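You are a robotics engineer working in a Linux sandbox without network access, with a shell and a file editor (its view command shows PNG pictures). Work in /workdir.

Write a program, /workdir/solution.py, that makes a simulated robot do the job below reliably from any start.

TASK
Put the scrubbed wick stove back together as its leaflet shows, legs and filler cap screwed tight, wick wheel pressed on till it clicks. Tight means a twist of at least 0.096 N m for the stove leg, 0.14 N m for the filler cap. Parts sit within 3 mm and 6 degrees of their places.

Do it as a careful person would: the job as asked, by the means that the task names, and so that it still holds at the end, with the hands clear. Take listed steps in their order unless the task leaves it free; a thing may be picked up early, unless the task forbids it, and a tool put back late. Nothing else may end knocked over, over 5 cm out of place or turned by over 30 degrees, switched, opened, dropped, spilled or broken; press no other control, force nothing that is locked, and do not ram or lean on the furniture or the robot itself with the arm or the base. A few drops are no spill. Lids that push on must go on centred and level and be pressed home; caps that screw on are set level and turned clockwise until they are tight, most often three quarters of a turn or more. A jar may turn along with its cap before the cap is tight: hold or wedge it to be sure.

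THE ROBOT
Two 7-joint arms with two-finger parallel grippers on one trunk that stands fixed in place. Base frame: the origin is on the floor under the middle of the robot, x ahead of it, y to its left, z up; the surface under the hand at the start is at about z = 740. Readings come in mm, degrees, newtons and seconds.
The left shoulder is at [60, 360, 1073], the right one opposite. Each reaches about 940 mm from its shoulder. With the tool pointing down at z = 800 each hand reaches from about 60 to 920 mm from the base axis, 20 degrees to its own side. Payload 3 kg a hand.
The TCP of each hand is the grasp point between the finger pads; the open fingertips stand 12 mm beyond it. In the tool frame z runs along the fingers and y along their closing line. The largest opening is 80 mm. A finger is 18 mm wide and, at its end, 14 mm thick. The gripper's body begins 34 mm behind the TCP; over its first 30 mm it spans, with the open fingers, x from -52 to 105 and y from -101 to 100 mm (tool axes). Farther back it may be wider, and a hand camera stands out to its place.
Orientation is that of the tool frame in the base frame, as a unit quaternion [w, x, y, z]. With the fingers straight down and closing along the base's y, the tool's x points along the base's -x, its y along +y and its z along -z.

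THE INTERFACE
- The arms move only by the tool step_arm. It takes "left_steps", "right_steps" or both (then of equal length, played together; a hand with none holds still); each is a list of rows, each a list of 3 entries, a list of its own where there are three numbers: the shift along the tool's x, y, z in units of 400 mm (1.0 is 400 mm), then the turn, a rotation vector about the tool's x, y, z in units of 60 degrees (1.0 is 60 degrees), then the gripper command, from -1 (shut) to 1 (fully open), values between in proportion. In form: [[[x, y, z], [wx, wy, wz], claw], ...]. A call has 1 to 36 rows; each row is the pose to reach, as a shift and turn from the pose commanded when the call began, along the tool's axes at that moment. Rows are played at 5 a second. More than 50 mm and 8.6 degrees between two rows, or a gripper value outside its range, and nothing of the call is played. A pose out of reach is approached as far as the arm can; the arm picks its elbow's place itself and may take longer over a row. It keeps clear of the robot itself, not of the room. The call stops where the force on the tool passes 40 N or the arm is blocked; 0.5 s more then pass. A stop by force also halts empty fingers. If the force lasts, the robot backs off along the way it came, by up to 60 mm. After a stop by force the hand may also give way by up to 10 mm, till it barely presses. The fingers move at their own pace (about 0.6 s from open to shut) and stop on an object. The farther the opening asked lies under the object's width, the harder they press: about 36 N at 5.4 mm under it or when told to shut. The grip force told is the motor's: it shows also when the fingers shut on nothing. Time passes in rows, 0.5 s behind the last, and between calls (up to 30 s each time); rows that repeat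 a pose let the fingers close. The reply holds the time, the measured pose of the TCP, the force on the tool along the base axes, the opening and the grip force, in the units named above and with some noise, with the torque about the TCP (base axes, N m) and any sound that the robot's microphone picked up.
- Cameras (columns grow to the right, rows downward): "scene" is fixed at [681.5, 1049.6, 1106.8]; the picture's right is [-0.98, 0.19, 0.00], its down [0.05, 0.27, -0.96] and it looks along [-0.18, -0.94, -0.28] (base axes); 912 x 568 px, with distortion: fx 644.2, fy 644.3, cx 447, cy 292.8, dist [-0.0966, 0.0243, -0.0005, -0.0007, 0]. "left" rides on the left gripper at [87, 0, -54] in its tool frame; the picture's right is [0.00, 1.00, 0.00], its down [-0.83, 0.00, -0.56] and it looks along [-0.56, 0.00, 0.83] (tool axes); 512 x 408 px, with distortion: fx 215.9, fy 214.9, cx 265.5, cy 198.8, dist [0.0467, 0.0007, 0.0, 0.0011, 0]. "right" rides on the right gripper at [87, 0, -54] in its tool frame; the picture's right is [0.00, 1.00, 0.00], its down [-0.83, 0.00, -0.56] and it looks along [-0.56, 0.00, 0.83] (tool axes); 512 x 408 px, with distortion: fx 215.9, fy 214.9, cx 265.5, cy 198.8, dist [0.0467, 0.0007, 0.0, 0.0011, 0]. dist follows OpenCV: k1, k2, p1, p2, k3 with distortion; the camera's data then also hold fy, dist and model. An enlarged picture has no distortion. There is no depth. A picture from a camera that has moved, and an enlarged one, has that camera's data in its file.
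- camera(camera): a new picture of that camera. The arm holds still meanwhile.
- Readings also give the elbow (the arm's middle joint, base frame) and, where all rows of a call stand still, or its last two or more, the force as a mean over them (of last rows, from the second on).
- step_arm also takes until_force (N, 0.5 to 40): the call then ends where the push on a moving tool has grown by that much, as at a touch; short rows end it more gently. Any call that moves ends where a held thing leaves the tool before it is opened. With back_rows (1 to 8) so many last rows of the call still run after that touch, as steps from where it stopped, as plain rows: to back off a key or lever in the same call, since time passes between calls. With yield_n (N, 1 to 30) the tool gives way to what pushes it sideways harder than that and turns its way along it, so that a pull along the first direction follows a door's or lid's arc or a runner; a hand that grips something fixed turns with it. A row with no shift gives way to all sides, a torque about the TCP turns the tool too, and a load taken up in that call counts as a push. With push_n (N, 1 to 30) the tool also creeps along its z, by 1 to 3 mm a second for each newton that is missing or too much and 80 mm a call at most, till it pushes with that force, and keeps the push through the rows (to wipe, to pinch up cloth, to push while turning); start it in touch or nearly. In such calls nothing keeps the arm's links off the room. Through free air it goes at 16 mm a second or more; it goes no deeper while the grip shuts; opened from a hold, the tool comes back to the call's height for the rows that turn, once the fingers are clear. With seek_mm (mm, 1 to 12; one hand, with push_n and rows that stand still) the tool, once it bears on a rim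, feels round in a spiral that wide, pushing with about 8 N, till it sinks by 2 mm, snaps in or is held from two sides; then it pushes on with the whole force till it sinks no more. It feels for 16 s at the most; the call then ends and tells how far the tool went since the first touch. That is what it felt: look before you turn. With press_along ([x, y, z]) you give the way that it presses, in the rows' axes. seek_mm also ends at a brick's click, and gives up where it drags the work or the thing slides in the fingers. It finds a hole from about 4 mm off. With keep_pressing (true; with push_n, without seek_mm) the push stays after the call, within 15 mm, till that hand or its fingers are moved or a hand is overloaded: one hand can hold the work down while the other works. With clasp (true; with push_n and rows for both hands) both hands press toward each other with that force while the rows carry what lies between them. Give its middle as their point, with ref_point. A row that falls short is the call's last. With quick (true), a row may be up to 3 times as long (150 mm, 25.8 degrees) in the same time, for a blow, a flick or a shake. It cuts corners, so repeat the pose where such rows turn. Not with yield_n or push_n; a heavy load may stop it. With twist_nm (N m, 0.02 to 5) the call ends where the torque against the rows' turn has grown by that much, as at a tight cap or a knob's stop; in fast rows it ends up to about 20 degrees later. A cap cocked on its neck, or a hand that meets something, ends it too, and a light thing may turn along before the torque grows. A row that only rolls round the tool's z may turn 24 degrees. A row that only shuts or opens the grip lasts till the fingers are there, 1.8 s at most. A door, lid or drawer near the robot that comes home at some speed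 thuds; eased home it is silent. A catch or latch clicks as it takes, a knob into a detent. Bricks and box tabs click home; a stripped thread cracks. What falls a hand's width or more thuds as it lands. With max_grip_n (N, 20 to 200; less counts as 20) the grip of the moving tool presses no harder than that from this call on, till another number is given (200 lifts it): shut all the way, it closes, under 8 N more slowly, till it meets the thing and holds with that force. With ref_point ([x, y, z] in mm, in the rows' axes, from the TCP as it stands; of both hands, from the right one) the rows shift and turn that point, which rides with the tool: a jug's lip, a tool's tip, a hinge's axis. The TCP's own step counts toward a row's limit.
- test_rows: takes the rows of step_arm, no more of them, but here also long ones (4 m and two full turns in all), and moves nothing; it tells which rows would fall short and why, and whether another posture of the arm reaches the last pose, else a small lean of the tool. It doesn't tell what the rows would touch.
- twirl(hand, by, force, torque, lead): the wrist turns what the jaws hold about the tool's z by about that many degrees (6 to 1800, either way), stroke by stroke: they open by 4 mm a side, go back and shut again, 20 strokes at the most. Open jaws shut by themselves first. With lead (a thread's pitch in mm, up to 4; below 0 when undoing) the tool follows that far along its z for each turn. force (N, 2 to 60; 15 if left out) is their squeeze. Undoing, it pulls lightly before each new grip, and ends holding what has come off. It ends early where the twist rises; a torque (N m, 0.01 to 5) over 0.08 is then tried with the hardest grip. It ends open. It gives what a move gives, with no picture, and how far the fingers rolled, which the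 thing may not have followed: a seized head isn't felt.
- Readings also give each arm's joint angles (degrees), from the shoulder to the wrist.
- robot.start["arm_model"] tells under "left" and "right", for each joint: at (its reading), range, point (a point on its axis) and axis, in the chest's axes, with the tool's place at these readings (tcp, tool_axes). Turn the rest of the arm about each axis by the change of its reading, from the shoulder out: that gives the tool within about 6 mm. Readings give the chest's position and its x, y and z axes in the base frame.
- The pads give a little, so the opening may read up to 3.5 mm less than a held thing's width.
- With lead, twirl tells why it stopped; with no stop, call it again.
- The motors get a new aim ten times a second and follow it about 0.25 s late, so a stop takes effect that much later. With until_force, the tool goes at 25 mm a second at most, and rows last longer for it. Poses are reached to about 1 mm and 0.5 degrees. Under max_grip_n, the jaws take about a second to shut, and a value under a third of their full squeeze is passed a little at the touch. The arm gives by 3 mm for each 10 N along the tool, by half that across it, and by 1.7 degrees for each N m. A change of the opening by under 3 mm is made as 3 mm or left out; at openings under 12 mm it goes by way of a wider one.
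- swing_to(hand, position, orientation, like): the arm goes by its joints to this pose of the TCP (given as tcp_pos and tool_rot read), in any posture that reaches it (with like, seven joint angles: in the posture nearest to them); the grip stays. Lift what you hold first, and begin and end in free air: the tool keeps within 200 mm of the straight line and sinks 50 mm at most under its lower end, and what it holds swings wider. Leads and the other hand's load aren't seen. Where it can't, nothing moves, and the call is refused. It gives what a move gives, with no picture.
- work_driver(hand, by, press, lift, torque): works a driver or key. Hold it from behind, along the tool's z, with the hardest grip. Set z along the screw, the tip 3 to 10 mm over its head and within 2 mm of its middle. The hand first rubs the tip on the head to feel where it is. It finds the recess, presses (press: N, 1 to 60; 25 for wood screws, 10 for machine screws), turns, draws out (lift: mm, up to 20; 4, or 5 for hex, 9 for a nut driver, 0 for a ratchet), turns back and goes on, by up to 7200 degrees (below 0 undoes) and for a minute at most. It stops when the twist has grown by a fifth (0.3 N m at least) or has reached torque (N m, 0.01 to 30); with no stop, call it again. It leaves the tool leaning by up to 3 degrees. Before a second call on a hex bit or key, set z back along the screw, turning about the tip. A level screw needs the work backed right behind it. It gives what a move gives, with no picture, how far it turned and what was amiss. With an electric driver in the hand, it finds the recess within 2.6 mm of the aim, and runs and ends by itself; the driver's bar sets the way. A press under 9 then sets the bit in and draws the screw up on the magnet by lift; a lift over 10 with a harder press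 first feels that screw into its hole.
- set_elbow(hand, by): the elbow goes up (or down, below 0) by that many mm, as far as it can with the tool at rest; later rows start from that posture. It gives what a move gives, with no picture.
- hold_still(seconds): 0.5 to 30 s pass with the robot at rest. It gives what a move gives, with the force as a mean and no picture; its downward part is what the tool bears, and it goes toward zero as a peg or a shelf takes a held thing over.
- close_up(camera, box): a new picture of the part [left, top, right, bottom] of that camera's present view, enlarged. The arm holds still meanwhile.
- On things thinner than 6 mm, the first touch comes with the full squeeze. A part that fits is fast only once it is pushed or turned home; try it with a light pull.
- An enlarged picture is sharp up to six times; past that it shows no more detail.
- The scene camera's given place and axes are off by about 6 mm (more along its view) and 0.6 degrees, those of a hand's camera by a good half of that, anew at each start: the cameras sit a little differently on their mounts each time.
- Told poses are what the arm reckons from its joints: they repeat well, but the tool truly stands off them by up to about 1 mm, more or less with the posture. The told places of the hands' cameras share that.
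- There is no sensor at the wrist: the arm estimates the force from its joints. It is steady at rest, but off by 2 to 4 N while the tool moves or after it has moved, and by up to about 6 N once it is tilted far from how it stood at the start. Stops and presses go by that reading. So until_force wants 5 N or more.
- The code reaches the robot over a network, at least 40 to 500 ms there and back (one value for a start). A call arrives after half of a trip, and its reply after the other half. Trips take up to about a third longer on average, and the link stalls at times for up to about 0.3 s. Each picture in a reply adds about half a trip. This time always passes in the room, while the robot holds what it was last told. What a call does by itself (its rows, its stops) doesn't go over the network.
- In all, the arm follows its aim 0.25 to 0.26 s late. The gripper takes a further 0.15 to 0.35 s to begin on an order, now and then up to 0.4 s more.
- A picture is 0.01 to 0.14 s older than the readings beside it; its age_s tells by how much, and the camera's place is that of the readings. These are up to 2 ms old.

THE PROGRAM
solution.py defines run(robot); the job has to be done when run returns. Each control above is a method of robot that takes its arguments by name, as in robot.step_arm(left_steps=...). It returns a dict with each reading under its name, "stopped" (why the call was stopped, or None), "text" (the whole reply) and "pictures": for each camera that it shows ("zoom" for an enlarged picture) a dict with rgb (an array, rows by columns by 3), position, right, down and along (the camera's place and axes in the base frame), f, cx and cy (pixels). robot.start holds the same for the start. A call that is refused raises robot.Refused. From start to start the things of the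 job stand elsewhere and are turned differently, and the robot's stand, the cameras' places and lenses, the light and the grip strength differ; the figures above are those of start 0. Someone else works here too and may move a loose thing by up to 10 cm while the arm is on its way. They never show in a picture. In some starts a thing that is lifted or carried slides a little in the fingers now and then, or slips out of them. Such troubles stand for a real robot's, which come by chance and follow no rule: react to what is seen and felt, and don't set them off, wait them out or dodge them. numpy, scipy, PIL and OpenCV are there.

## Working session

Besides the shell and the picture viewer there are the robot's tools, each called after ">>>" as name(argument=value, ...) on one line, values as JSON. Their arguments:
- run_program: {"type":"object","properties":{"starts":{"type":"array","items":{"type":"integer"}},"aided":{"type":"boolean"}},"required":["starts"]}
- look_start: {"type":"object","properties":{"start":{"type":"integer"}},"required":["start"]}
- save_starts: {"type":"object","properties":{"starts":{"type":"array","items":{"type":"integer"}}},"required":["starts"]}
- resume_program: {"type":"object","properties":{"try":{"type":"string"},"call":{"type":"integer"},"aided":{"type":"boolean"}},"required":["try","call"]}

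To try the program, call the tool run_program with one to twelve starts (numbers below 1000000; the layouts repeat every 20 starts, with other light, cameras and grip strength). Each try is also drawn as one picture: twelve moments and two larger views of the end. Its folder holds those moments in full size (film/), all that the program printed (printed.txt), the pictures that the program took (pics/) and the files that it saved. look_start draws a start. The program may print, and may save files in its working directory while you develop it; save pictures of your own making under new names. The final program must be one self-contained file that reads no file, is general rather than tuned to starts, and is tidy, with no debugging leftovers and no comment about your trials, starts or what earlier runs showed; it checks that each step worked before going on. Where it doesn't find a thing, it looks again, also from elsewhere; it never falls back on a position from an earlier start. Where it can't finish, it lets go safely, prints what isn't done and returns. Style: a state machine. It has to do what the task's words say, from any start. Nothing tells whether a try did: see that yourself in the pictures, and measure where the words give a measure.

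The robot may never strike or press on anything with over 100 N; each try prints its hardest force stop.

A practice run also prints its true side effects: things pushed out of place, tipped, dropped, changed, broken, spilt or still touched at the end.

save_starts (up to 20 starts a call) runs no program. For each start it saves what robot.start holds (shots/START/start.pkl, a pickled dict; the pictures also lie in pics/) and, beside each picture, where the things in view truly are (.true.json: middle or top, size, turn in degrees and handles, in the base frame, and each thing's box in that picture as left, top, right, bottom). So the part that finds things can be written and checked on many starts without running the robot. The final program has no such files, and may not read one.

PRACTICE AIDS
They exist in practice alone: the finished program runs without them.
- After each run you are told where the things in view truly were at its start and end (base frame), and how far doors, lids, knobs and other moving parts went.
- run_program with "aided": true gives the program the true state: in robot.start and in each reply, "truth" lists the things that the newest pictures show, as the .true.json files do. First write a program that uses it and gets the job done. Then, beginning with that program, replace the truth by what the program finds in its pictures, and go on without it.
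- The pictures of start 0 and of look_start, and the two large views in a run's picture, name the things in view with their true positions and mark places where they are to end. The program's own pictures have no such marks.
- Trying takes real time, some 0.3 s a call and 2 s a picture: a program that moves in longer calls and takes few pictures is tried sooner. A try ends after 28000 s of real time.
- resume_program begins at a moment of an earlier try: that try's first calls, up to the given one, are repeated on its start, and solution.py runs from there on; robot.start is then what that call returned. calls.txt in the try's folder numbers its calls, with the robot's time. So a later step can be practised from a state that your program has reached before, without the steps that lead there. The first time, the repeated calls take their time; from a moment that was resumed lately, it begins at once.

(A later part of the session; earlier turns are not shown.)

```bash
cd /workdir && cat src/50_plan.py; cat dev/lg.sh; cat dev/debug.py
```

```text
# ------------------------------------------------------------------------------------- planning


def box_points(boxes, step):
    """Points on the faces of boxes that are given by opposite corners."""
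    points = []
    for low, high in boxes:
        axes = [np.linspace(a, b, int((b - a) / step) + 2) for a, b in zip(low, high)]
        grid = np.stack(np.meshgrid(*axes), -1).reshape(-1, 3)
        points.append(grid[((grid == low) | (grid == high)).any(1)])
    return np.vstack(points)


@lru_cache
def finger_points(opening):
    return box_points(finger_boxes(opening), 3.5)


HAND_BODY = box_points([
    ((-23, -101, -45), (23, 101, -34)), ((-31, -102, -150), (31, 102, -45)),        # the gripper's housing
    ((-52, -16, -78), (-28, 16, -43)), ((-46, -46, -290), (46, 46, -107)),          # its plug; the wrist
    ((67, -13, -82), (106, 13, -49)), ((31, -8, -100), (70, 8, -70))], 9)           # the camera and its stalk
HAND_SWEEP = np.vstack([circle(0, 0, -34, radius, 24) for radius in (50, 106)])     # the housing as it rolls
FOREARM_BALL = np.vstack([[(0, 0, -40)], circle(0, 0, -28, 28, 8), circle(0, 0, 0, 40, 8)])
FOREARM_SHELL = (0, 42, 84)     # it stands out along the axis of the sixth joint, toward the other arm
MARGINS = np.array([1, 3, 6, 10, 20])
BARRED = 1000.0         # the cost of what can't be done
DETOUR = 9.0            # the cost of setting a part down on the mat to take it anew
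EASY_REACH = 660        # parts are set down no farther ahead, where there is room
STEEPEST = 62           # the most that a hand may lean
PITCHES = [*range(-150, 151, 15), -142, 142]    # between the fingers and the axis of a part
UPRIGHT_PITCHES = range(-60, 61, 15)
ENDWISE_SLANTS = [(0, 0), (-15, 0), (15, 0), (-30, 0), (30, 0), *product((-10, 0, 10), (-6, 6))]    # turn and shift
AWKWARD = 18            # the cost of a plan above which other ways are weighed
BACKING = 1.8           # in radii, how far the hand backs away from a ring that leans on it and sinks
CLEARANCE = 22          # between the things and what passes over them
GRASP_ROOMS = [(10, 0), (5, 4)]     # by how much the jaws are wider than the part when they come down, at what cost


def forearm_gaps(arm, joints, layers):
    """For rows of joint angles, how high the forearm stays above the widest layer of a relief."""
    _, points, axes = arm.chain.forward(joints)
    forearm = np.linspace(points[:, 3], points[:, 4], 7)
    skin = np.vstack([forearm - arm.sign * out * axes[:, 5] for out in FOREARM_SHELL])[..., None, :] + FOREARM_BALL
    return (skin[..., 2] - layers.under(skin)[..., -1]).min((0, 2))


def doorstep(tool, kind, part, radii=1.0):
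    """From where a hand comes to a part at a pose, and leaves it: fingers go level into a ring on its side."""
    if not kind.grip.offset or abs(part[2, 2]) > 0.5:
        return tool
    return pose(-unit(tool[:3, 2] * (1, 1, 0)) * radii * kind.shape.radius) @ tool


@dataclass
class Plan:
    """How a part gets from where it is to where it is set down."""
    cost: float
    arm: Arm
    grasp: np.ndarray           # the tool's pose at the pick
    held: np.ndarray            # the part's pose in the tool frame
    width: float                # of the part between the pads
    opening: float              # of the jaws as they come down
    origin: np.ndarray          # the part's pose where it is taken
    target: np.ndarray          # and where it is let go
    homeward: bool              # whether that is its place on the stove

    @property
    def release(self):
        return self.target @ inverse(self.held)

    def resembles(self, other):
        return self.arm is other.arm and all(np.allclose(a[:3, :3], b[:3, :3], atol=0.2) for a, b in (
            (self.grasp, other.grasp), (self.release, other.release)))


class Site:
    """Rates poses of a hand that deals with one thing among all the others."""

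    def __init__(self, bench, thing=None):
        self.bench, self.thing = bench, thing
        self.relief = bench.room.with_things(bench.others(thing))
        self.layers = self.relief.widened(*MARGINS)

    def crowding(self, poses, opening):
        """The cost of coming straight down to each pose, which grows as things get near."""
        fingers = self.layers.gaps(finger_points(opening), poses) < 0.8
        body = self.layers.gaps(HAND_BODY, poses) < 1 + MARGINS / 2
        return fingers @ (BARRED, 4, 1.5, 0.5, 0) + body @ (0, BARRED, 3, 1, 0.5)

    def strain(self, arm, poses):
        """The cost of each pose to an arm: of joints near their ends, and of its forearm near things."""
        joints, short = arm.chain.solve(poses)
        spare = abs(joints[..., None] - arm.chain.range).min(2)
        barred = (short > 1) | (forearm_gaps(arm, joints, self.layers) < MARGINS[-1])
        return (BARRED * barred + 5 * np.exp(-spare / 14).sum(1) + abs(joints[:, [2, 4]]).sum(1) / 70
                + (lean_of(poses) / 34) ** 3)

    def cost(self, arm, poses, opening):
        poses = np.asarray(poses)
        cost = BARRED * (lean_of(poses) > STEEPEST)
        for rate in (lambda some: self.crowding(some, opening), lambda some: self.strain(arm, some)):
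            if (cost < BARRED).any():
                cost[cost < BARRED] += rate(poses[cost < BARRED])
        return cost

    def holds(self, anyhow):
        """Grips of the thing, each with the frame that it lies in and the thing's pose to go with it.

        With anyhow, those count too that serve only to bring a fallen part to a better spot.
        """
        kind, shape, T = self.thing.kind, self.thing.shape, self.thing.pose
        if not kind.period:
            T = pose(T[:3, 3], EZ * heading(T[:3, 2])) @ pose(turn=EY * self.thing.tilt)
        grips = [kind.grip]
        if anyhow and self.thing.tilt > 45:
            grips += [replace(grip, tips=np.linspace(grip.band[0] - 13, grip.band[1] - 7, 9))
                      for grip in (kind.grip, kind.spare_grip) if grip]
        ends = [T] + [T @ turned(np.eye(4), EX * 180, shape.middle)] * (kind.reversible and self.thing.tilt > 45)
        holds = [(grip, end @ spin(angle), end @ spin(angle - angle % (kind.period or 1)))
                 for end in ends for grip in grips for angle in grip.angles]
        if anyhow and shape.height < 60:
            endwise, across = Grip(shape.height, (-4, 4), (-5,)), T @ pose(shape.middle, -90 * EY)
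            holds += [(endwise, across @ spin(angle + slant) @ pose(EX * shift), T) for angle in (-90, 90)
                      for slant, shift in ENDWISE_SLANTS[:None if shape.height > 4 * shape.radius else 1]]
        return [hold for hold in holds if abs(hold[1][2, 1]) <= 0.2]

    def grasps(self, pitches, anyhow):
        """Cost, tool pose, pose in the hand, width and opening for all ways to take hold of the thing."""
        kind, own, found = self.thing.kind, self.bench.ground.with_things([self.thing]).widened(0, 3), []
        for grip, frame, part in self.holds(anyhow):
            line = np.outer(np.arange(*grip.band, 0.5), EZ)
            for pitch, tip, offset in product(pitches, grip.tips, {grip.offset, -grip.offset}):
                along, aslant = polar(1, pitch)
                aim = frame @ hand_pose((0, offset, tip + max(12 * along, -7 * along) + 9 * abs(aslant)), 0, pitch)
                for room, risk in GRASP_ROOMS if lean_of(aim) <= STEEPEST else []:
                    opening = grip.width + room
                    gap = min(relief.gaps(finger_points(opening), [T])[0, 0]
                              for relief, T in ((self.layers, aim), (own, doorstep(aim, kind, part))))
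                    grasp = raised(aim, max(1.5 - gap, 0))
                    x, _, z = apply(inverse(grasp) @ frame, line).T
                    contact = 0.5 * ((abs(x) < 7.8) & (abs(z - 2.5) < 8.3)).sum()
                    if contact >= 4 and own.gaps(HAND_BODY, [grasp])[0, 1] > 2:
                        cost = risk + 18 / min(contact, 9) + 20 * abs(grasp[2, 1]) + min(abs(pitch), 30) / 20
                        cost += self.crowding([grasp, doorstep(grasp, kind, part)], opening).max()
                        found.append((cost, grasp, inverse(grasp) @ part, grip.width, opening))
                        break
        return [entry for entry in found if entry[0] < BARRED]

    def picks(self, arms, pitches, anyhow):
        """The grasps that an arm can reach, each with its cost and that arm; the first arm is preferred."""
        grasps = self.grasps(pitches, anyhow)
        poses = np.array([entry[1] for entry in grasps])
        picks = [(cost + strain + 2 * rank, arm, *grasp) for rank, arm in enumerate(arms if grasps else [])
                 for (cost, *grasp), strain in zip(grasps, self.strain(arm, poses)) if strain < BARRED]
        return sorted(picks, key=lambda pick: pick[0])

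    def plans(self, arms, targets, pitches, homeward):
        """The ways to bring the thing to one of the targets."""
        kind, plans, known, targets = self.thing.kind, [], {}, np.array(targets)
        for cost, arm, grasp, held, width, opening in self.picks(arms, pitches, not homeward) if len(targets) else []:
            cost += 0 if homeward else DETOUR
            if cost > min([BARRED] + [plan.cost + 2 for plan in plans]):
                break
            releases, key = targets @ inverse(held), (arm, *np.round(held * (20, 20, 20, 1)).flat)
            if key not in known:
                known[key] = self.cost(arm, releases, width)
                if kind.grip.offset and not homeward:
                    exits = [doorstep(T, kind, target, BACKING) for T, target in zip(releases, targets)]
                    known[key] = np.maximum(known[key], self.cost(arm, exits, width))
            costs = cost + known[key] + abs(wrap(yaw_of(releases) - yaw_of(grasp))) / 200
            plans += [Plan(costs[k], arm, grasp, held, width, opening, grasp @ held, targets[k], homeward)
                      for k in np.argsort(costs)[:2] if costs[k] < BARRED]
        return plans

    def rests(self, tilts, count=3, away_from=None):
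        """Poses, at so many free spots of the mat, in which the thing can be set down."""
        shape = self.thing.shape
        reach = shape.radius + (shape.height / 2 if any(tilts) else 0)
        free = ndimage.distance_transform_edt(abs(self.relief.heights - self.bench.level) < 1)
        spots = grid_over(*self.bench.mat, 10)
        room = np.minimum(Relief(self.relief.corner, free).under(spots) - reach, 60)
        merit = room - np.linalg.norm(spots[:, :2] - self.thing.middle[:2], axis=1) / 15 - BARRED * (room < 5)
        merit -= np.maximum(spots[:, 0] - EASY_REACH, 0) / 2
        if away_from:
            merit -= BARRED * (np.linalg.norm(spots[:, :2] - away_from.middle[:2], axis=1) < 150 + reach)
        poses = []
        for _ in range(count):
            if merit.max() < -BARRED / 2:
                break
            spot = spots[merit.argmax()]
            merit -= BARRED * (np.linalg.norm(spots - spot, axis=1) < 100)
            for yaw, tilt, roll in product(range(0, 360, 20), tilts, (0, 180) if any(tilts) else (0,)):
                T = pose(spot, EZ * yaw) @ pose(turn=EY * tilt) @ pose(-shape.middle, EZ * roll)
                poses.append(raised(T, self.bench.level + 0.5 - apply(T, shape.hull)[:, 2].min()))
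        return poses

    def uprighting(self, arms):
        """The ways to set the thing down so that it comes to stand."""
        return (self.plans(arms, self.rests([0]), PITCHES, False)
                or self.plans(arms, self.rests([self.thing.kind.steady]), PITCHES, False))

    def laying(self, arms, homes):
        """The ways to lay the thing down so that it can then be brought home or stood up."""
        if self.thing.tilt > 120:
            return self.plans(arms, self.rests([90, 105]), PITCHES, False)
        rests, ahead, outlook = self.rests([90], 6), copy(self), []
        for T in rests[::2]:
            ahead.thing = Thing(self.thing.kind, T)
            onward = ahead.plans(arms, homes, UPRIGHT_PITCHES, True) if homes else ahead.uprighting(arms)
            outlook += 2 * [min([BARRED] + [plan.cost for plan in onward])]
        limit = min([BARRED] + [cost + 4 for cost in outlook])
        return self.plans(arms, [T for T, cost in zip(rests, outlook) if cost < limit], PITCHES, False)

    def obstacle(self, arms):
        """A loose thing in the way of the grasp that the fewest of them bar; None if there is none."""
        others = self.bench.others(self.thing)
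        loose = [other for other in others if other.kind.grip and not other.seated
                 and np.linalg.norm(other.middle - self.thing.middle) < 150 + other.shape.radius]
        picks = Site(self.bench.holding(set(others) - set(loose)), self.thing).picks(arms, PITCHES, True)
        if not picks or not loose:
            return None
        bars = np.array([[site.crowding([grasp], opening)[0] >= BARRED for _, _, grasp, *_, opening in picks]
                         for other in loose for site in [Site(self.bench.holding([other]))]])
        best = np.argmin([pick[0] for pick in picks] + 5 * bars.sum(0) + BARRED * ~bars.any(0))
        return loose[bars[:, best].argmax()] if bars.any() else None

    def rise(self, points, poses, margin=20):
        """By how much the poses must be raised for the points to clear everything within margin."""
        return -self.layers.gaps(points, poses)[:, list(MARGINS).index(margin)].min()

    def lifts(self, arm, rows, load, floor):
        """By how much each row of a way must be raised for the arm and its load to pass over the things."""
        points = np.vstack([HAND_BODY[::4], finger_points(80)[::8], load[::len(load) // 300 + 1]])
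        lowest, heights = np.array([apply(T, points)[:, 2].min() for T in rows]), np.array(rows)[:, 2, 3]
        widest = self.layers.heights[..., -1:]
        things = Relief(self.layers.corner, np.where(widest < WALL_HEIGHT, widest, TABLE_HEIGHT))
        gaps = np.minimum(things.gaps(points, rows)[:, 0], forearm_gaps(arm, arm.chain.solve(rows)[0], things))
        levels = ndimage.maximum_filter1d(heights + np.maximum(CLEARANCE - gaps, floor - lowest), 3)
        arch = np.minimum(np.maximum.accumulate(levels), np.maximum.accumulate(levels[::-1])[::-1])
        return np.maximum(arch - heights, 0)

    def viewpoints(self, arm, floor):
        """Tool poses above floor for two looks at the thing from different sides."""
        shape, T = self.thing.shape, self.thing.pose
        nearest = max(170, 2.6 * shape.radius, 1.6 * shape.height)
        poses = []
        for yaw, pitch in product(range(-180, 180, 20), (-5, 12)):
            for distance in np.arange(nearest, 700, 20):
                view = arm.aimed(self.thing.middle, distance, yaw, pitch)
                if view[2, 3] > floor and self.rise(HAND_SWEEP, [view]) < -60:
                    poses.append(view)
                    break
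        poses = np.array(poses)
        eyes = (poses @ arm.mount)[:, :3, 3]
        points = apply(T, shape.points[::3])
        hidden = np.array([screened(points, eye, self.bench.others(self.thing)).mean() for eye in eyes])
        cost = self.cost(arm, poses, 80) + 8 * hidden + np.linalg.norm(eyes - self.thing.middle, axis=1) / 100
        first = np.argmin(cost + abs(wrap(yaw_of(poses) - yaw_of(arm.tool))) / 100)
        rays = np.cross(eyes - self.thing.middle, T[:3, 2]) if self.thing.tilt > 45 else eyes - self.thing.middle
        apart = np.array([angle_between(ray, rays[first]) for ray in rays])
        return poses[first], poses[np.argmin(cost + abs(apart - 42) / 6)]
#!/bin/bash
# lg.sh run from to
grep -v "^\[.*CHOOSE\|^\[.*RELEASE\|until_force': 18\|^\[.* PLAN" /workdir/runs/$1/log.txt | sed 's/step_arm //; s/until_force/uf/; s/stopped in row/row/; s/ (\(left\|right\) hand)//' | awk -v a=${2:-0} -v b=${3:-999} '/^\[/{n=substr($1,2)+0} n>=a&&n<=b' | cut -c1-${W:-200}


import pickle, time, base64, traceback, zlib
np.set_printoptions(precision=2, suppress=True, linewidth=200)
SKIP = []; LIMIT = 3; DROPS = {}
ALL = open('all.txt', 'w'); T0 = time.time()
LOG = open('log.txt', 'w'); META = []; SNAPS = []; RESUME = None
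KINDS = {k.name: k for k in [TANK, *STOCK]}
def log(*a): print(*a, file=LOG, flush=True)
class Proxy:
    def __init__(s, robot): s.r, s.n, s.start, s.Refused, s.t = robot, 0, robot.start, robot.Refused, 0
    def __getattr__(s, name):
        def call(**k):
            s.n += 1
            try: r = getattr(s.r, name)(**k)
            except s.Refused as e: log(f'    #{s.n} {name} REFUSED {e}'); raise
            s.t = r.get('t', s.t)
            opts = {a: np.round(b, 2).tolist() if not isinstance(b, str) else b for a, b in k.items() if 'steps' not in a}
            if name not in ('test_rows', 'close_up'):
                side = k.get('hand') or ('left' if 'left_steps' in k else 'right')
                print(s.n, name, side, len(k.get(side + '_steps', [])), opts, 't', s.t, 'real %.0f' % (time.time() - T0), *[r[side + x] for x in ('_tcp_pos', '_contact_force', '_moment', '_gripper_width', '_joint angles')], r['stopped'], file=ALL, flush=True)
            if name == 'test_rows':
                if 'fall short' in r['text']: log(f'    #{s.n} test_rows', r['text'][:150].replace('\n', ' '))
            elif name != 'close_up':
                side = k.get('hand') or ('left' if 'left_steps' in k else 'right')
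                extra = ' | '.join(l for l in r['text'].split('\n') if not l.startswith(('left', 'right', 't:', 'chest')))
                if r['stopped'] or extra.strip() or name != 'step_arm' or 'push_n' in k or k.get('until_force', 12) != 12:
                    log(f"    #{s.n} {name} {opts} p{r[side+'_tcp_pos']} F{r[side+'_contact_force']} w{r[side+'_gripper_width']} {extra.replace('the force on the tool changed by as much as was asked','touch').split('; the commanded')[0][:260]}")
            return r
        return call
def snap(A):
    d = dict(arms=[(a.mount, a.white, a.calibrated, a.claw, a.clicked, a.chain.__dict__, {k: (v if k != 'rgb' else v.shape) for k, v in a.lens.items()}) for a in A.arms], arm=A.arms.index(A.arm),
             todo=[(s.kind.name, list(s.spots)) for s in A.todo], simple={k: getattr(A, k) for k in ('tank', 'holding', 'surveys', 'troubles', 'attempts')})
    if A.bench:
        d['things'] = [(t.kind.name, t.pose, t.likeness, t.seated, t.tries) for t in A.bench.things]
        d['bench'] = (A.bench.level, A.bench.mat); d['thing'] = A.bench.things.index(A.thing) if A.thing in A.bench.things else None
    if A.move: d['move'] = dict(A.move.__dict__, arm=A.arms.index(A.move.arm))
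    return pickle.dumps(d)
def restore(robot, blob):
    d = pickle.loads(blob); A = Assembly.__new__(Assembly); A.robot = robot; A.arms = []
    for side, (mount, white, cal, claw, sounds, chain, lens) in zip(('left', 'right'), d['arms']):
        c = Chain.__new__(Chain); c.__dict__.update(chain); keep = Chain.__init__
        Chain.__init__ = lambda s, *a: s.__dict__.update(chain)
        robot.start.setdefault('pictures', {})[side] = dict(lens, rgb=np.zeros(lens['rgb']))
        a = Arm(robot, side); Chain.__init__ = keep
        a.mount, a.white, a.calibrated, a.claw, a.clicked = mount, white, cal, claw, sounds; A.arms.append(a)
    A.arm = A.arms[d['arm']]; A.__dict__.update(d['simple']); A.bench = A.site = A.thing = A.move = A.blocked = None; A.phantoms = []; A.felt_home = False
    A.todo = [replace(next(s for s in LEAFLET if s.kind.name == n), spots=sp) for n, sp in d['todo']]
    if 'things' in d:
        b = A.bench = Bench.__new__(Bench); b.things = [Thing(KINDS[n], *r) for n, *r in d['things']]; b.tank = b.things[0]
        b.level, b.mat = d['bench']; b.lay_out()
        A.thing = b.things[d['thing']] if d['thing'] is not None else None; A.site = Site(b, A.thing)
    if 'move' in d: A.move = Plan(**dict(d['move'], arm=A.arms[d['move']['arm']]))
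    return A
def run(robot):
    P = Proxy(robot); first = State.CALIBRATE
    if RESUME: P.n, first = RESUME[0], State[RESUME[1]]
    A = restore(P, zlib.decompress(base64.b64decode(RESUME[2]))) if RESUME else Assembly(P)
    A.todo = [s for s in A.todo if s.kind.name not in SKIP]
    shoot = Arm.shoot
    def shoot2(s, box):
        v = shoot(s, box); META.append(dict(call=P.n, state=len(SNAPS) - 1, f=v.focal, cx=v.centre[0], cy=v.centre[1], tool=v.tool, mount=v.mount, opening=v.opening, white=v.white, side=s.side)); return v
    Arm.shoot = shoot2
    G = globals(); mih, ts = measure_in_hand, Bench.track_stove
    def mih2(view, kind, held, grasp):
        r = mih(view, kind, held, grasp)
        if r is not None: log(f'    #{P.n} in hand: shift', (r - held)[:3, 3], 'turn', turn_of(r @ inverse(held)), 'support %.2f' % support([view], kind.shape, view.tool @ r))
        return r
    def ts2(s, views, screens, *k):
        b = s.tank.pose; r = ts(s, views, screens, *k)
        log('    stove', r, (s.tank.pose - b)[:2, 3], 'yaw %.2f' % heading(s.tank.pose[:3, 0]), 'support %.2f' % support(views, Stove(s.tank, s.things), s.tank.pose, screens, 1.0)); return r
    G['measure_in_hand'], Bench.track_stove = mih2, ts2
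    rng, go = np.random.default_rng(int(abs(sum(robot.start['left_tcp_pos'])) * 10 + robot.start['pictures']['left']['f'] * 100)), Arm.go
    def go2(s, *goals, pace=40.0):
        if pace == 30.0 and A.move.homeward and DROPS.get(A.thing.kind.name, 0) > 0 and A.troubles == 0 and (A.thing.kind not in (HOLDER, LEG) or rng.random() < DROPS[A.thing.kind.name] / len(A.step.spots)):
            DROPS[A.thing.kind.name] -= 1
            rows = (s.route(goals, pace) + [goals[-1]] * 3)[:36]; k = int(rng.integers(0, len(rows) - 4)); R = s.rows(rows[:k + 3])
            for r in R[s.side + '_steps'][k:]: r[2] = float(np.clip((s.opening + 16) / 40 - 1, -1, 1))
            s.read(P.step_arm(**R)); log(f'    DROP at row {k} of {len(rows) - 3}', s.tool[:3, 3]); s.play([s.tool] * 4); s.set_jaws(0)
            A.holding = False
            raise Trouble('dropped')
        return go(s, *goals, pace=pace)
    Arm.go = go2
    def wrap_state(name):
        f = getattr(A, name)
        def g():
            SNAPS.append((P.n, name.upper(), snap(A))); t0 = time.time()
            pickle.dump((META, SNAPS), open('meta.pkl', 'wb'))
            log(f'[{len(SNAPS)-1}] #{P.n} t{P.t:.0f} r{time.time()-T0:.0f} {name.upper()}', A.thing.kind.name if A.thing and name not in ('choose', 'survey') else '')
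            before = A.thing.pose.copy() if A.thing else None
            if A.troubles > LIMIT and name in ('survey', 'plan'):
                if not DROPS or A.step.kind in (TROUGH, LEG, PLATE) or (A.step.kind is NARROW_SLEEVE and len(A.todo) < 2): return State.FINISH
                log('  !!!! GIVE UP', A.step.kind.name); A.troubles = 0; A.holding = False
                if A.step.kind is NARROW_SLEEVE: A.todo = [x for x in A.todo if x.kind is not SPREADER]
                if len(A.step.spots) > 1: del A.step.spots[0]
                else: del A.todo[0]
                if A.thing in A.bench.things and not A.thing.seated: A.thing.tries += 9
                return State.CHOOSE
            try: r = f()
            except (Trouble, P.Refused) as e:
                log('  !!!!', e)
                if DROPS and 'to be seen' in str(e) or 'no way' in str(e) and DROPS: A.troubles += LIMIT
                raise
            except Exception: log(traceback.format_exc()); raise
            finally: pickle.dump((META, SNAPS), open('meta.pkl', 'wb'))
            th, m = A.thing, A.move
            if name == 'calibrate': log('    tank', A.tank[:3, 3], heading(A.tank[:3, 0]))
            if name == 'survey': log('   ', '; '.join(f'{t.kind.name[-7:]} {t.middle.round().astype(int).tolist()} {t.tilt:.0f} l{t.likeness:.2f}' for t in A.bench.things if not t.seated and t.kind is not SOCKET), f'{time.time()-t0:.0f}s')
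            if name == 'locate': log('    at', th.middle, 'by', th.middle - apply(before, th.shape.middle), f'tilt {th.tilt:.1f} like {th.likeness:.2f} {time.time()-t0:.0f}s')
            if name == 'plan' and m: log(f'    {m.arm.side} cost {m.cost:.1f} yaw {yaw_of(m.grasp):.0f}>{yaw_of(m.release):.0f} lean {lean_of(m.grasp):.0f}>{lean_of(m.release):.0f} home {m.homeward} -> {r.name}')
            if name == 'pick': log('    last look', (th.pose - before)[:3, 3], 'width', A.arm.opening, 'joints', A.arm.joints.round())
            if name in ('seat', 'fasten'): log(f'    left {A.height_left():.1f} side', (A.arm.tool @ m.held - m.target)[:2, 3], 'F', A.arm.force)
            if name == 'verify':
                O = A.bench.others(th); T = fit(A.views, th.shape, th.pose, (3, 3, 3, 0, 0, 0), 3, screens=O)
                rel = inverse(A.bench.tank.pose) @ T; log('    sits', rel[:3, 3], f'tilt {th.tilt:.1f} support {support(A.views, th.shape, T, O, .8):.2f}', r.name)
            return r
        setattr(A, name, g)
    for s in State:
        if s is not State.DONE: wrap_state(s.name.lower())
    t0 = time.time(); A.run(first); log('END', P.t, round(time.time() - t0))
```

```bash
cd /workdir && W=330 dev/lg.sh 025_start211 8 22; awk '$1>=104 && $1<=130' runs/025_start211/all.txt | cut -c1-330; ls runs/025_start211/pics | awk -F_ '$1>=100 && $1<=132' | grep png
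```

```text
[9] #100 t182 r509 VERIFY fuel strainer
    stove True [ 0.1  -0.18] yaw -0.19 support 1.00
    sits [-83.21  -0.07  54.08] tilt 0.0 support 0.96 CHOOSE
    #106 set_elbow {'hand': 'right', 'by': 7.06} p[447.6, -425.1, 1279.9] F[-1.3, -1.2, -2.0] w33.8 
[11] #106 t198 r523 LOCATE wick wheel
    at [402.09 222.83 759.35] by [-0.59 -0.92  2.04] tilt 0.0 like 0.92 10s
    left cost 5.9 yaw -109>-110 lean 0>0 home True -> PICK
[13] #111 t207 r537 PICK wick wheel
    #118 {} p[401.3, 222.6, 772.6] F[-0.5, -0.6, -0.2] w25.0 stops so far: 1, the hardest at 71 N | row 1: the force on the tool passed its limit at 71 N (the readings are from after the stop)
  !!!! row 1: the force on the tool passed its limit at 71 N (the readings are from after the stop); the commanded pose is now the measured one
[14] #118 t224 r566 RECOVER wick wheel
    #119 {} p[401.3, 222.6, 772.6] F[-0.3, -0.2, -0.9] w31.0 stops so far: 1, the hardest at 71 N
    #120 {'uf': 25} p[400.8, 223.1, 832.1] F[-1.2, -0.8, -0.1] w31.0 stops so far: 1, the hardest at 71 N
[15] #120 t230 r576 SURVEY 
    #121 {} p[417.6, -5.4, 1092.8] F[-0.3, -0.2, -0.5] w80.0 stops so far: 1, the hardest at 71 N
    #123 {} p[436.2, 166.6, 1092.0] F[-1.4, -0.4, -0.6] w80.0 stops so far: 1, the hardest at 71 N
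    #125 {} p[415.5, 335.2, 1092.3] F[-0.3, -0.1, -1.6] w80.0 stops so far: 1, the hardest at 71 N
    #127 {} p[447.3, 455.2, 1091.2] F[-0.5, -0.4, -0.3] w80.0 stops so far: 1, the hardest at 71 N
    #129 {} p[556.6, 305.6, 1092.8] F[-1.7, 0.0, -0.6] w80.0 stops so far: 1, the hardest at 71 N
    #131 {} p[556.4, 115.8, 1092.1] F[-0.2, 0.2, 0.3] w80.0 stops so far: 1, the hardest at 71 N
    #133 {} p[556.9, -64.4, 1092.5] F[0.3, -0.8, 0.2] w80.0 stops so far: 1, the hardest at 71 N
    #135 {} p[452.1, 415.7, 1281.8] F[-0.4, -2.0, -0.6] w80.0 stops so far: 1, the hardest at 71 N
    #136 {} p[421.5, -6.9, 1083.0] F[-0.3, -1.4, -1.0] w79.7 stops so far: 1, the hardest at 71 N
    #138 {} p[443.1, -178.7, 1082.8] F[-0.8, 0.5, -0.1] w79.7 stops so far: 1, the hardest at 71 N
    #139 set_elbow {'hand': 'right', 'by': 8.72} p[443.2, -178.4, 1082.8] F[0.0, 0.8, -0.6] w79.7 stops so far: 1, the hardest at 71 N
    #141 {} p[420.8, -347.4, 1083.4] F[-1.7, 0.9, -1.8] w79.7 stops so far: 1, the hardest at 71 N
    #143 {} p[452.2, -468.0, 1084.0] F[-1.0, -0.6, -2.9] w79.7 stops so far: 1, the hardest at 71 N
    #145 {} p[562.9, -316.7, 1081.9] F[0.4, -0.9, -2.0] w79.7 stops so far: 1, the hardest at 71 N
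    #147 {} p[562.3, -128.4, 1084.5] F[-1.1, -1.6, -2.2] w79.7 stops so far: 1, the hardest at 71 N
    #149 {} p[562.1, 52.5, 1082.8] F[-0.6, -1.2, -1.5] w79.7 stops so far: 1, the hardest at 71 N
    stove True [0.65 0.37] yaw -0.16 support 0.80
    p plate [581, 374, 756] 0 l0.89; jacket [571, -196, 797] 0 l0.73; t stand [582, -401, 764] 0 l0.93;  trough [425, -205, 760] 0 l0.88;  sleeve [694, 172, 783] 0 l0.85;  sleeve [614, -35, 783] 0 l0.78; preader [422, -327, 761] 0 l0.98; ler cap [395, -457, 755] 26 l0.92; leg [396, 352, 822] 0 l0.82; leg [396, 402, 822] 0 l0.82;
    #151 {} p[451.6, -424.8, 1281.4] F[-1.8, 0.1, -2.5] w79.7 stops so far: 1, the hardest at 71 N
    #152 set_elbow {'hand': 'right', 'by': 7.57} p[451.8, -424.3, 1281.3] F[-1.8, -0.5, -2.3] w79.7 stops so far: 1, the hardest at 71 N
[17] #152 t292 r640 LOCATE wick wheel
    #153 {} p[372.6, 224.3, 943.6] F[-0.7, -0.6, -0.2] w80.0 stops so far: 1, the hardest at 71 N
    #155 {} p[425.7, 244.0, 943.7] F[-0.8, -0.6, -0.5] w80.0 stops so far: 1, the hardest at 71 N
    at [402.1  223.31 759.35] by [-0.11 -0.76  1.79] tilt 0.0 like 0.92 8s
    left cost 5.9 yaw -110>-110 lean 0>0 home True -> PICK
[19] #157 t301 r650 PICK wick wheel
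    #158 {} p[402.7, 223.3, 932.9] F[-0.3, -0.1, -1.2] w35.6 stops so far: 1, the hardest at 71 N
    #159 {'uf': 12} p[402.2, 223.8, 797.5] F[0.3, -0.4, 1.4] w35.6 stops so far: 1, the hardest at 71 N
    #161 {'uf': 12} p[402.0, 222.9, 788.6] F[-1.4, 0.2, 0.3] w35.6 stops so far: 1, the hardest at 71 N
    #162 {'uf': 12} p[402.4, 222.3, 772.0] F[-2.6, 0.4, 6.9] w35.8 stops so far: 1, the hardest at 71 N
    #163 {'uf': 12} p[402.3, 222.4, 772.2] F[-1.9, -2.9, 8.6] w35.8 stops so far: 1, the hardest at 71 N
    #164 {} p[401.8, 222.7, 772.1] F[-2.3, 0.6, 8.3] w25.0 stops so far: 1, the hardest at 71 N
    last look [-0.18 -0.57  0.  ] width 25.0 joints [ 28.  11.  -4. 161.   5.   8. -92.]
[20] #165 t321 r690 CARRY wick wheel
    #166 {} p[495.8, -77.1, 867.3] F[-0.5, 1.0, -0.5] w24.1 stops so far: 1, the hardest at 71 N
    #167 {'uf': 12} p[497.4, -77.3, 852.3] F[-1.4, -0.4, -0.6] w24.1 stops so far: 1, the hardest at 71 N
    #168 in hand: shift [-0.08  0.13  0.67] turn [-0.12  0.6  -0.  ] support 0.99
    stove True [0.95 0.02] yaw -0.14 support 1.00
[21] #168 t326 r698 SEAT wick wheel
    #169 {'uf': 12} p[497.3, -77.2, 852.3] F[-0.7, -0.6, -0.3] w24.1 stops so far: 1, the hardest at 71 N
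    #170 {'uf': 12} p[498.4, -77.6, 843.1] F[-0.5, -1.5, -0.7] w24.1 stops so far: 1, the hardest at 71 N
    #171 in hand: shift [-0.17 -0.01  0.13] turn [ 0.04 -0.02 -0.  ] support 0.99
    stove True [-0.18  0.04] yaw -0.11 support 1.00
    #172 {'uf': 12} p[497.7, -77.0, 842.2] F[-1.0, -1.4, -0.6] w24.1 stops so far: 1, the hardest at 71 N
    #173 {'uf': 7} p[498.7, -76.9, 829.8] F[-1.5, -1.0, 3.2] w24.1 stops so far: 1, the hardest at 71 N
    left -1.1 side [ 0.68 -0.01] F [-1.5 -1.   3.2]
[22] #173 t333 r710 FASTEN wick wheel
    #174 {'uf': 30} p[498.1, -77.3, 825.2] F[-2.7, -1.0, 2.0] w24.1 heard: snap | stops so far: 1, the hardest at 71 N | row 19: touch
    #175 {} p[498.8, -77.0, 825.5] F[-1.5, 0.1, 1.2] w38.2 stops so far: 1, the hardest at 71 N
    left -5.4 side [0.84 0.05] F [-1.5  0.1  1.2]
    #176 {'uf': 12} p[498.5, -76.7, 855.0] F[-1.3, 0.7, 1.3] w38.2 stops so far: 1, the hardest at 71 N
105 step_arm right 28 {} t 196.6 real 522 [447.3, -424.3, 1280.0] [0.2, -0.6, -1.0] [0.07, 0.18, 0.1] 33.8 [-26.7, -29.0, 12.3, 116.0, 6.2, 92.4, -15.4] None
106 set_elbow right 0 {'hand': 'right', 'by': 7.06} t 197.9 real 523 [447.6, -425.1, 1279.9] [-1.3, -1.2, -2.0] [-0.03, -0.07, -0.08] 33.8 [-12.9, -28.2, 2.4, 116.1, 1.3, 91.9, -10.6] None
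107 step_arm left 13 {} t 201.5 real 526 [371.7, 223.9, 943.8] [0.0, -0.4, -0.5] [-0.11, 0.02, 0.0] 80.0 [3.3, -19.2, 19.3, 156.9, 13.1, 53.4, 11.9] None
109 step_arm left 23 {} t 207.2 real 531 [425.8, 243.6, 944.0] [-1.1, 0.2, -0.2] [-0.24, -0.24, -0.02] 80.0 [17.0, -18.1, 2.8, 161.0, -18.1, 32.3, -105.5] None
112 step_arm left 7 {} t 211.9 real 539 [402.3, 222.4, 932.9] [0.5, -0.7, -0.5] [0.1, 0.08, 0.1] 35.8 [20.2, -17.2, 1.9, 160.7, 1.1, 36.2, -88.2] None
113 step_arm left 29 {'until_force': 12} t 218.5 real 544 [401.4, 224.2, 796.8] [-1.0, 0.2, 0.7] [-0.04, -0.22, 0.15] 35.8 [19.7, 10.1, 1.5, 160.6, -2.2, 9.5, -86.1] None
115 step_arm left 3 {'until_force': 12} t 220.2 real 545 [402.0, 222.2, 789.1] [-0.7, -0.6, 0.2] [-0.01, -0.07, 0.18] 35.8 [20.0, 12.0, 1.3, 160.0, -2.6, 8.2, -85.6] None
116 step_arm left 5 {'until_force': 12} t 221.9 real 549 [402.1, 221.9, 772.3] [-2.1, 0.4, 5.8] [0.0, -0.07, 0.13] 35.9 [19.7, 15.8, 1.4, 159.3, -2.8, 4.9, -85.5] None
117 step_arm left 2 {'until_force': 12} t 223.1 real 558 [402.0, 222.0, 772.3] [-1.6, -1.2, 7.7] [0.01, -0.04, 0.14] 35.8 [19.7, 15.8, 1.5, 159.3, -2.9, 4.9, -85.5] None
118 step_arm left 4 {} t 224.4 real 566 [401.3, 222.6, 772.6] [-0.5, -0.6, -0.2] [-0.04, -0.18, 0.03] 25.0 [19.8, 15.7, 1.3, 159.3, -2.9, 5.0, -85.4] stopped in row 1 (left hand): the force on the tool passed its limit at 71 N (the readings are from after the stop); the commanded pose is now the measured one
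119 step_arm left 4 {} t 226.2 real 573 [401.3, 222.6, 772.6] [-0.3, -0.2, -0.9] [-0.15, -0.15, 0.01] 31.0 [19.7, 15.7, 1.4, 159.4, -2.9, 4.8, -85.5] None
120 step_arm left 14 {'until_force': 25} t 229.7 real 576 [400.8, 223.1, 832.1] [-1.2, -0.8, -0.1] [0.05, -0.22, -0.01] 31.0 [17.8, 2.2, 4.0, 161.9, -0.2, 15.9, -87.4] None
121 step_arm left 20 {} t 234.5 real 580 [417.6, -5.4, 1092.8] [-0.3, -0.2, -0.5] [-0.07, -0.11, -0.07] 80.0 [17.8, -4.1, 25.3, 118.5, 7.6, 71.4, 40.1] None
123 step_arm left 7 {} t 237.0 real 582 [436.2, 166.6, 1092.0] [-1.4, -0.4, -0.6] [-0.11, -0.26, -0.12] 80.0 [10.9, -18.7, 13.6, 133.6, 8.0, 72.4, 20.4] None
125 step_arm left 7 {} t 239.6 real 585 [415.5, 335.2, 1092.3] [-0.3, -0.1, -1.6] [-0.03, -0.21, 0.14] 80.0 [3.0, -30.2, 0.7, 143.9, 0.9, 74.0, 3.5] None
127 step_arm left 6 {} t 241.9 real 587 [447.3, 455.2, 1091.2] [-0.5, -0.4, -0.3] [-0.02, -0.16, 0.1] 80.0 [-3.1, -22.4, -8.9, 137.2, -5.3, 73.0, -9.5] None
129 step_arm left 7 {} t 244.4 real 589 [556.6, 305.6, 1092.8] [-1.7, 0.0, -0.6] [-0.19, -0.22, 0.05] 80.0 [4.8, -4.6, 1.1, 119.2, 1.1, 73.2, 5.3] None
103_zoom.png
113_zoom.png
116_zoom.png
123_zoom.png
126_zoom.png
131_zoom.png
```

```bash
cd /workdir && cat src/20_parts.py; cat runs/025_start211/printed.txt | head -40; sed -n 110,125p runs/025_start211/calls.txt | cut -c1-400
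```

```text
# ---------------------------------------------------------------------------------------- parts


def circle(x, y, z, radius, count):
    angles = np.arange(count) * 360 / count
    return np.column_stack([*polar(radius, angles), 0 * angles]) + (x, y, z)


@dataclass(eq=False)
class Shape:
    """A body in its own frame: origin in the middle of its foot, z along its axis."""
    tubes: list                                 # solid: x, y, bottom, top, inner and outer radius
    rings: list                                 # circular edges: x, y, z, radius
    bevels: list = field(default_factory=list)  # circles that show only in the outline: z, radius
    walls: list = field(default_factory=list)   # cylinder outlines: bottom, top, radius (and x, y)
    lines: list = field(default_factory=list)   # straight edges: two end points
    paint: list = field(default_factory=list)   # circles that show its colour: z, radius

    def __post_init__(self):
        self.tubes = np.array(self.tubes, float)
        self.height = self.tubes[:, 3].max()
        self.radius = (np.hypot(self.tubes[:, 0], self.tubes[:, 1]) + self.tubes[:, 5]).max()
        self.middle = EZ * self.height / 2
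        points, tangents = [], []
        for x, y, z, r in [(0, 0, *bevel) for bevel in self.bevels] + self.rings:
            spokes = circle(0, 0, 0, 1, int(np.clip(2 * r + 20, 24, 120)))
            points.append(r * spokes + (x, y, z))
            tangents.append(np.cross(EZ, spokes))
        for a, b in self.lines:
            points.append(np.linspace(a, b, 10))
            tangents.append(np.tile(unit(np.subtract(b, a)), (10, 1)))
        self.points, self.tangents = np.vstack(points), np.vstack(tangents)
        self.soft = slice(sum(map(len, points[:len(self.bevels)])))
        self.painted = np.vstack([np.zeros((0, 3))]
                                 + [circle(0, 0, z, r, int(min(1 + 1.5 * r, 10))) for z, r in self.paint])
        self.halo = circle(*self.middle, self.radius + 6, 16)
        self.hull = np.vstack([circle(x, y, z, outer, 16 if outer > 5 else 1)
                               for x, y, z0, z1, _, outer in self.tubes for z in (z0, z1)])
        self.surface = np.vstack([circle(x, y, z, r, int(9 * r) + 1) for x, y, z0, z1, inner, outer in self.tubes
                                  for r, z in self.section(z0, z1, inner, outer)])

    @staticmethod
    def section(z0, z1, inner, outer):
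        """Radii and heights, under a millimetre apart, round the section of a tube."""
        radii, heights = (np.linspace(a, b, int((b - a) / 0.7) + 2) for a, b in ((inner, outer), (z0, z1)))
        return [*product(radii, (z0, z1)), *product([outer], heights)]

    def edges(self, eye):
        """Points and tangents of the edges that can be seen from eye."""
        points, tangents = [self.points], [self.tangents]
        for z0, z1, r, *centre in self.walls:
            centre = np.array(centre or (0, 0))
            reach = np.linalg.norm(eye[:2] - centre)
            if reach > r * 1.05:
                z = np.linspace(z0, z1, int(np.clip((z1 - z0) / 2, 6, 20)))
                for side in (-1, 1):
                    x, y = centre + polar(r, heading(eye[:2] - centre) + side * np.degrees(np.arccos(r / reach)))
                    points.append(np.stack([x + 0 * z, y + 0 * z, z], 1))
                    tangents.append(np.tile(EZ, (len(z), 1)))
        points, tangents = np.vstack(points), np.vstack(tangents)
        seen = ~self.hides(points, eye)
        if self.bevels:
            seen[self.soft] = self.beside(points[self.soft], eye)
        return points[seen], tangents[seen]

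    def beside(self, points, eye):
        """Whether each point is seen neither behind nor in front of the body."""
        return ~self.hides(2 * points - eye, eye)

    def hides(self, points, eye, skin=0.3):
        """Whether the body lies between each point and eye."""
        x, y, z0, z1, inner, outer = self.tubes.T[:, :, None]
        dx, dy, dz = (eye - points).T
        dz = np.where(abs(dz) < 1e-6, 1e-6, dz)
        px, py = points[:, 0] - x, points[:, 1] - y
        enter, leave = (z0 + skin - points[:, 2]) / dz, (z1 - skin - points[:, 2]) / dz
        t0, t1 = np.clip(np.minimum(enter, leave), 0, 1), np.clip(np.maximum(enter, leave), 0, 1)
        nearest = np.clip(-(px * dx + py * dy) / (dx * dx + dy * dy + 1e-9), t0, t1)
        r0, r1, least = (np.hypot(px + t * dx, py + t * dy) for t in (t0, t1, nearest))
        meets_wall = (np.maximum(r0, r1) > inner + skin) | (inner == 0)
        return ((t1 > t0) & (least < outer - skin) & meets_wall).any(0)


def sleeve_shape(inner, outer, height):
    return Shape(tubes=[(0, 0, 0, height, inner, outer)],
                 rings=[(0, 0, z, r) for z in (0, height) for r in (inner, outer)],
                 walls=[(2, height - 2, outer)], paint=[(height * k, inner) for k in (0.25, 0.7)])


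@dataclass
class Grip:
    """How the pads take a part: across its axis or, with an offset, across its wall or along a rib."""
    width: float
    band: tuple                 # the heights between which the pads may press
    tips: tuple                 # heights to try for the fingertips
    offset: float = 0
    angles: range = range(0, 360, 10)   # of the hand about the part's axis


@dataclass(eq=False)
class Kind:
    """What is known of a sort of part."""
    name: str
    tint: str
    shape: Shape
    grip: Grip = None
    tilts: tuple = (0,)         # how it may rest, in degrees from upright, the usual ways first
    steady: float = 0           # the tilt from which it falls back upright
    period: float = 0           # the yaw after which it looks the same; 0 if it is round
    wick: float = 0             # the height at which it is white; 0 if it has no wick
    spare_grip: Grip = None     # for when it has fallen over
    reversible: bool = False    # whether its two ends are alike


TABLE_HEIGHT = 740.0
MAT_THICKNESS = 10.0
TANK_TOP = 52.0
TANK_SHOULDER = [(TANK_TOP, 101.8), (45.4, 104.3), (32, 105.2)]
WICK_TUBES = [polar(37, angle) for angle in (210, 150, 330, 30, 270, 90)]     # the handiest for a leaning hand last
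STUDS = [polar(90, 120 * k) for k in range(3)]
NECK = polar(83, 180)
SPINDLE = polar(84, -60)

TANK = Kind("tank", "green", Shape(
    tubes=[(0, 0, 0, z, 0, r) for z, r in TANK_SHOULDER] + [(*NECK, TANK_TOP, 66, 8.5, 11)]
    + [(*SPINDLE, TANK_TOP, 56, 0, 6.5), (*SPINDLE, TANK_TOP, 66, 0, 2.95)]
    + [(*c, TANK_TOP, 72, 6.5, 9.15) for c in WICK_TUBES] + [(*c, TANK_TOP, 63, 0, 2.8) for c in STUDS],
    rings=[(*NECK, 66.1, 10.95), (*SPINDLE, 67, 1.95)] + [(*c, 72, 9.15) for c in WICK_TUBES]
    + [(*c, 62.9, 2.2) for c in STUDS], bevels=TANK_SHOULDER,
    walls=[(57, 64.5, 2.95, *SPINDLE)] + [(54, 62, 2.8, *c) for c in STUDS]))
SOCKET = Kind("socket on the mat", "grey", Shape(
    tubes=[(0, 0, 0, 10, 7, 10)], rings=[(0, 0, 10, 7), (0, 0, 10, 10)], paint=[(6, 3)]))

STRAINER = Kind("fuel strainer", "blue", Shape(
    tubes=[(0, 0, 0, 11.6, 0, 7.4), (0, 0, 11.6, 22.3, 6.7, 10.73)],
    rings=[(0, 0, 22.3, 6.7), (0, 0, 21.5, 10.7), (0, 0, 11.6, 10.7), (0, 0, 0.3, 7)],
    walls=[(12, 21, 10.73), (1, 11, 7.4)], paint=[(4, 0), (8, 0), (17, 8)]),
    Grip(21.5, (11.6, 22.3), (12.5,)), tilts=(0, 73, 20, 95, 180), steady=15)
WHEEL = Kind("wick wheel", "glossy", Shape(
    tubes=[(0, 0, 0, 4.2, 0, 6.9), (0, 0, 4.2, 4.9, 0, 12), (0, 0, 4.9, 17, 0, 12.7), (0, 0, 17, 19.1, 0, 11.15)],
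    rings=[(0, 0, 0, 3.3), (0, 0, 0, 6.9), (0, 0, 19.1, 11.15)], bevels=[(4.2, 12), (4.9, 12.7), (17, 12.7)],
    walls=[(5.4, 16.5, 12.7), (0.5, 3.7, 6.9)], paint=[(2, 0), (7, 10), (16, 10)]),
    Grip(25.6, (5, 17), (1, 5)), tilts=(0, 90, 30, 60, 155, 180), steady=15)
CAP = Kind("filler cap", "red", Shape(
    tubes=[(0, 0, 0, 3, 11.7, 15.55), (0, 0, 3, 23, 0, 15.55), (0, 0, 23, 24, 0, 14.7)],
    rings=[(0, 0, 24, 14.7), (0, 0, 0, 15.85), (0, 0, 1.2, 11.8)], walls=[(2, 22, 15.7)], paint=[(4, 12), (20, 12)]),
    Grip(31.4, (0, 23), (7,)), tilts=(0, 25, 90, 180), steady=30)
HOLDER = Kind("wick holder", "brass", Shape(
    tubes=[(0, 0, 0, 2.5, 0, 4.6), (0, 0, 2.5, 33.4, 0, 6), (0, 0, 33.4, 39, 0, 4.5), (0, 0, 39, 40, 0, 3.4)],
    rings=[(0, 0, 39, 4.5), (0, 0, 34, 4.5)], bevels=[(0, 4.6), (2.5, 6), (33.4, 6)],
    walls=[(3, 33, 6), (35, 38.5, 4.5)], paint=[(z, 3.3) for z in (8, 15, 22)]),
    Grip(12, (2.5, 33.4), (10, 17, 20, 25)), tilts=(90, 0, 75, 105), wick=37.5)
TROUGH = Kind("wick trough", "steel", Shape(
    tubes=[(0, 0, 0, 4.3, 19, 64.2), (0, 0, 0, 12.5, 51.6, 53.4), (0, 0, 0, 14, 19, 24.3),
           (0, 0, 0, 24.4, 18.9, 21.9)],
    rings=[(0, 0, 4.3, 64.2), (0, 0, 12.5, 51.6), (0, 0, 12.5, 53.4), (0, 0, 24.4, 18.9), (0, 0, 24.4, 21.9)]
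    + [(*c, 4.4, 6.9) for c in WICK_TUBES], paint=[(4.3, 47), (4.3, 60)]),
    Grip(48.6, (4.3, 20), (7,)), tilts=(0, 8, 20, 32, 45), period=60)
LEG = Kind("leg", "steel", Shape(
    tubes=[(0, 0, 0, 94, 0, 8), (0, 0, 94, 135, 0, 8.9), (0, 0, 135, 142, 0, 3.95), (0, 0, 142, 146, 0, 2.6)],
    rings=[(0, 0, 135, 8.2), (0, 0, 135, 3.95), (0, 0, 146, 2.5)], bevels=[(0, 8)],
    walls=[(3, 45, 8), (48, 88, 8), (97, 133, 8.9), (136, 141, 3.95)],
    paint=[(135, 6), (139, 1.5), (142, 1.5), (144, 1.5)] + [(z, 0) for z in range(5, 120, 6)]),
    Grip(17.9, (0, 135), (114,)), tilts=(0, 90, 80, 100, 68, 112))
NARROW_SLEEVE = Kind("narrow sleeve", "grey", sleeve_shape(26, 28.5, 70), Grip(57, (0, 70), (54, 59)),
                     tilts=(0, 18, 90, 35, 70), steady=20, spare_grip=Grip(3.4, (0, 70), (), 27), reversible=True)
WIDE_SLEEVE = Kind("wide sleeve", "grey", sleeve_shape(46.5, 49, 72), Grip(3.4, (0, 72), (57, 61), 47.3),
                   tilts=(0, 10, 22, 35, 90), steady=30, reversible=True)
JACKET = Kind("jacket", "green", sleeve_shape(56.4, 58.9, 96.3), Grip(3.2, (0, 96), (79, 84), 57.3),
              tilts=(0, 8, 20, 32, 90), steady=30, reversible=True)
SPREADER = Kind("flame spreader", "brass", Shape(
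    tubes=[(0, 0, 0, 7.6, 0, 24), (0, 0, 7.6, 10, 0, 31), (0, 0, 10, 25, 0, 7)],
    rings=[(0, 0, 7.6, 31), (0, 0, 10, 31), (0, 0, 25, 6.3)], walls=[(11, 24, 7)], paint=[(10, 14), (10, 27)]),
    Grip(14, (10, 25), (12.5,)), tilts=(0, 20, 148, 40), steady=62, spare_grip=Grip(62, (6, 12), ()))
PLATE = Kind("top plate", "black", Shape(
    tubes=[(0, 0, 0, 2.7, 61.25, 106.8), (0, 0, 0, 14.6, 104.3, 106.8), (0, 0, 0, 7, 61.25, 64)],
    rings=[(0, 0, z, 106.8) for z in (0, 14.6)] + [(0, 0, z, 61.25) for z in (0, 7)]
    + [(*c, 2.7, 4.9) for c in STUDS], paint=[(3, 67), (3, 100)]),
    Grip(46.2, (0, 12), (1,), offset=83.7), tilts=(0, 5, 15, 27, 40, 180), steady=82, period=120)
STAND = Kind("pot stand", "black", Shape(
    tubes=[(0, 0, 0, 14.6, 68, 74.5)]
    + [(*polar(r, 60 * k), 14.6, 32, 0, 3.2) for k in range(6) for r in np.linspace(43.5, 87.5, 9)],
    rings=[(0, 0, z, r) for z in (0, 14.6) for r in (68, 74.5)],
    lines=[apply(spin(60 * k), [(40, y, 32), (90, y, 32)]) for k in range(6) for y in (-3, 3)], paint=[(8, 71)]),
    Grip(50.4, (27, 32), (16,), offset=65.5, angles=range(30, 360, 60)), tilts=(0, 7, 18, 30, 42, 180), steady=75,
    period=60, spare_grip=Grip(7, (0, 14.6), (), offset=71, angles=range(0, 360, 60)))

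# What lies about at first, in the order of the search: large things, which may hide others, come first.
STOCK = {PLATE: 1, JACKET: 1, STAND: 1, TROUGH: 1, WIDE_SLEEVE: 1, NARROW_SLEEVE: 1, SPREADER: 1,
         CAP: 1, STRAINER: 1, LEG: 3, WHEEL: 1, HOLDER: 6, SOCKET: 6}


@dataclass
class Step:
    """One step of the leaflet; places are in the tank's frame."""
    kind: Kind
    height: float               # of the part's foot when it is home
    spots: list = field(default_factory=lambda: [(0, 0)])
    yaw: float = 0
    proud: float = 0.5          # how far above its home the part is fastened or let go
    torque: float = 0           # N m to screw it on with
    pitch: float = 0            # of its thread
    turn: float = 0             # the degrees that its thread is long
    clicks: bool = False


LEAFLET = [
    Step(STRAINER, 55, [NECK]),
    Step(WHEEL, 56, [SPINDLE], proud=2, clicks=True),
    Step(CAP, 57, [NECK], proud=4, torque=0.2, pitch=2, turn=690),
    Step(HOLDER, 52, WICK_TUBES, proud=5),
    Step(TROUGH, 72),
    Step(LEG, 52, STUDS, proud=6.5, torque=0.14, pitch=1, turn=1400),
    Step(NARROW_SLEEVE, 76.3),
    Step(WIDE_SLEEVE, 76.3),
    Step(JACKET, 76.3),
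    Step(SPREADER, 138.7),
    Step(PLATE, 187.2),
    Step(STAND, 189.9, yaw=30, proud=1),
]


@dataclass(eq=False)
class Thing:
    kind: Kind
    pose: np.ndarray
    likeness: float = 0.0       # how well the pictures confirmed it
    seated: bool = False
    tries: int = 0

    @property
    def shape(self):
        return self.kind.shape

    @property
    def middle(self):
        return apply(self.pose, self.shape.middle)

    @property
    def tilt(self):
        return angle_between(self.pose[:3, 2], EZ)
pick: stopped in row 1 (left hand): the force on the tool passed its limit at 71 N (the readings are from after the stop); the commanded pose is now the measured one
110 207.4 s close_up
111 208.9 s test_rows
112 211.9 s step_arm
113 218.5 s step_arm
114 218.7 s close_up
115 220.2 s step_arm
116 221.9 s step_arm
117 223.1 s step_arm
118 224.4 s step_arm
119 226.2 s step_arm
120 229.7 s step_arm
121 234.5 s step_arm
122 234.7 s close_up
123 237.0 s step_arm
124 237.2 s close_up
125 239.6 s step_arm
```

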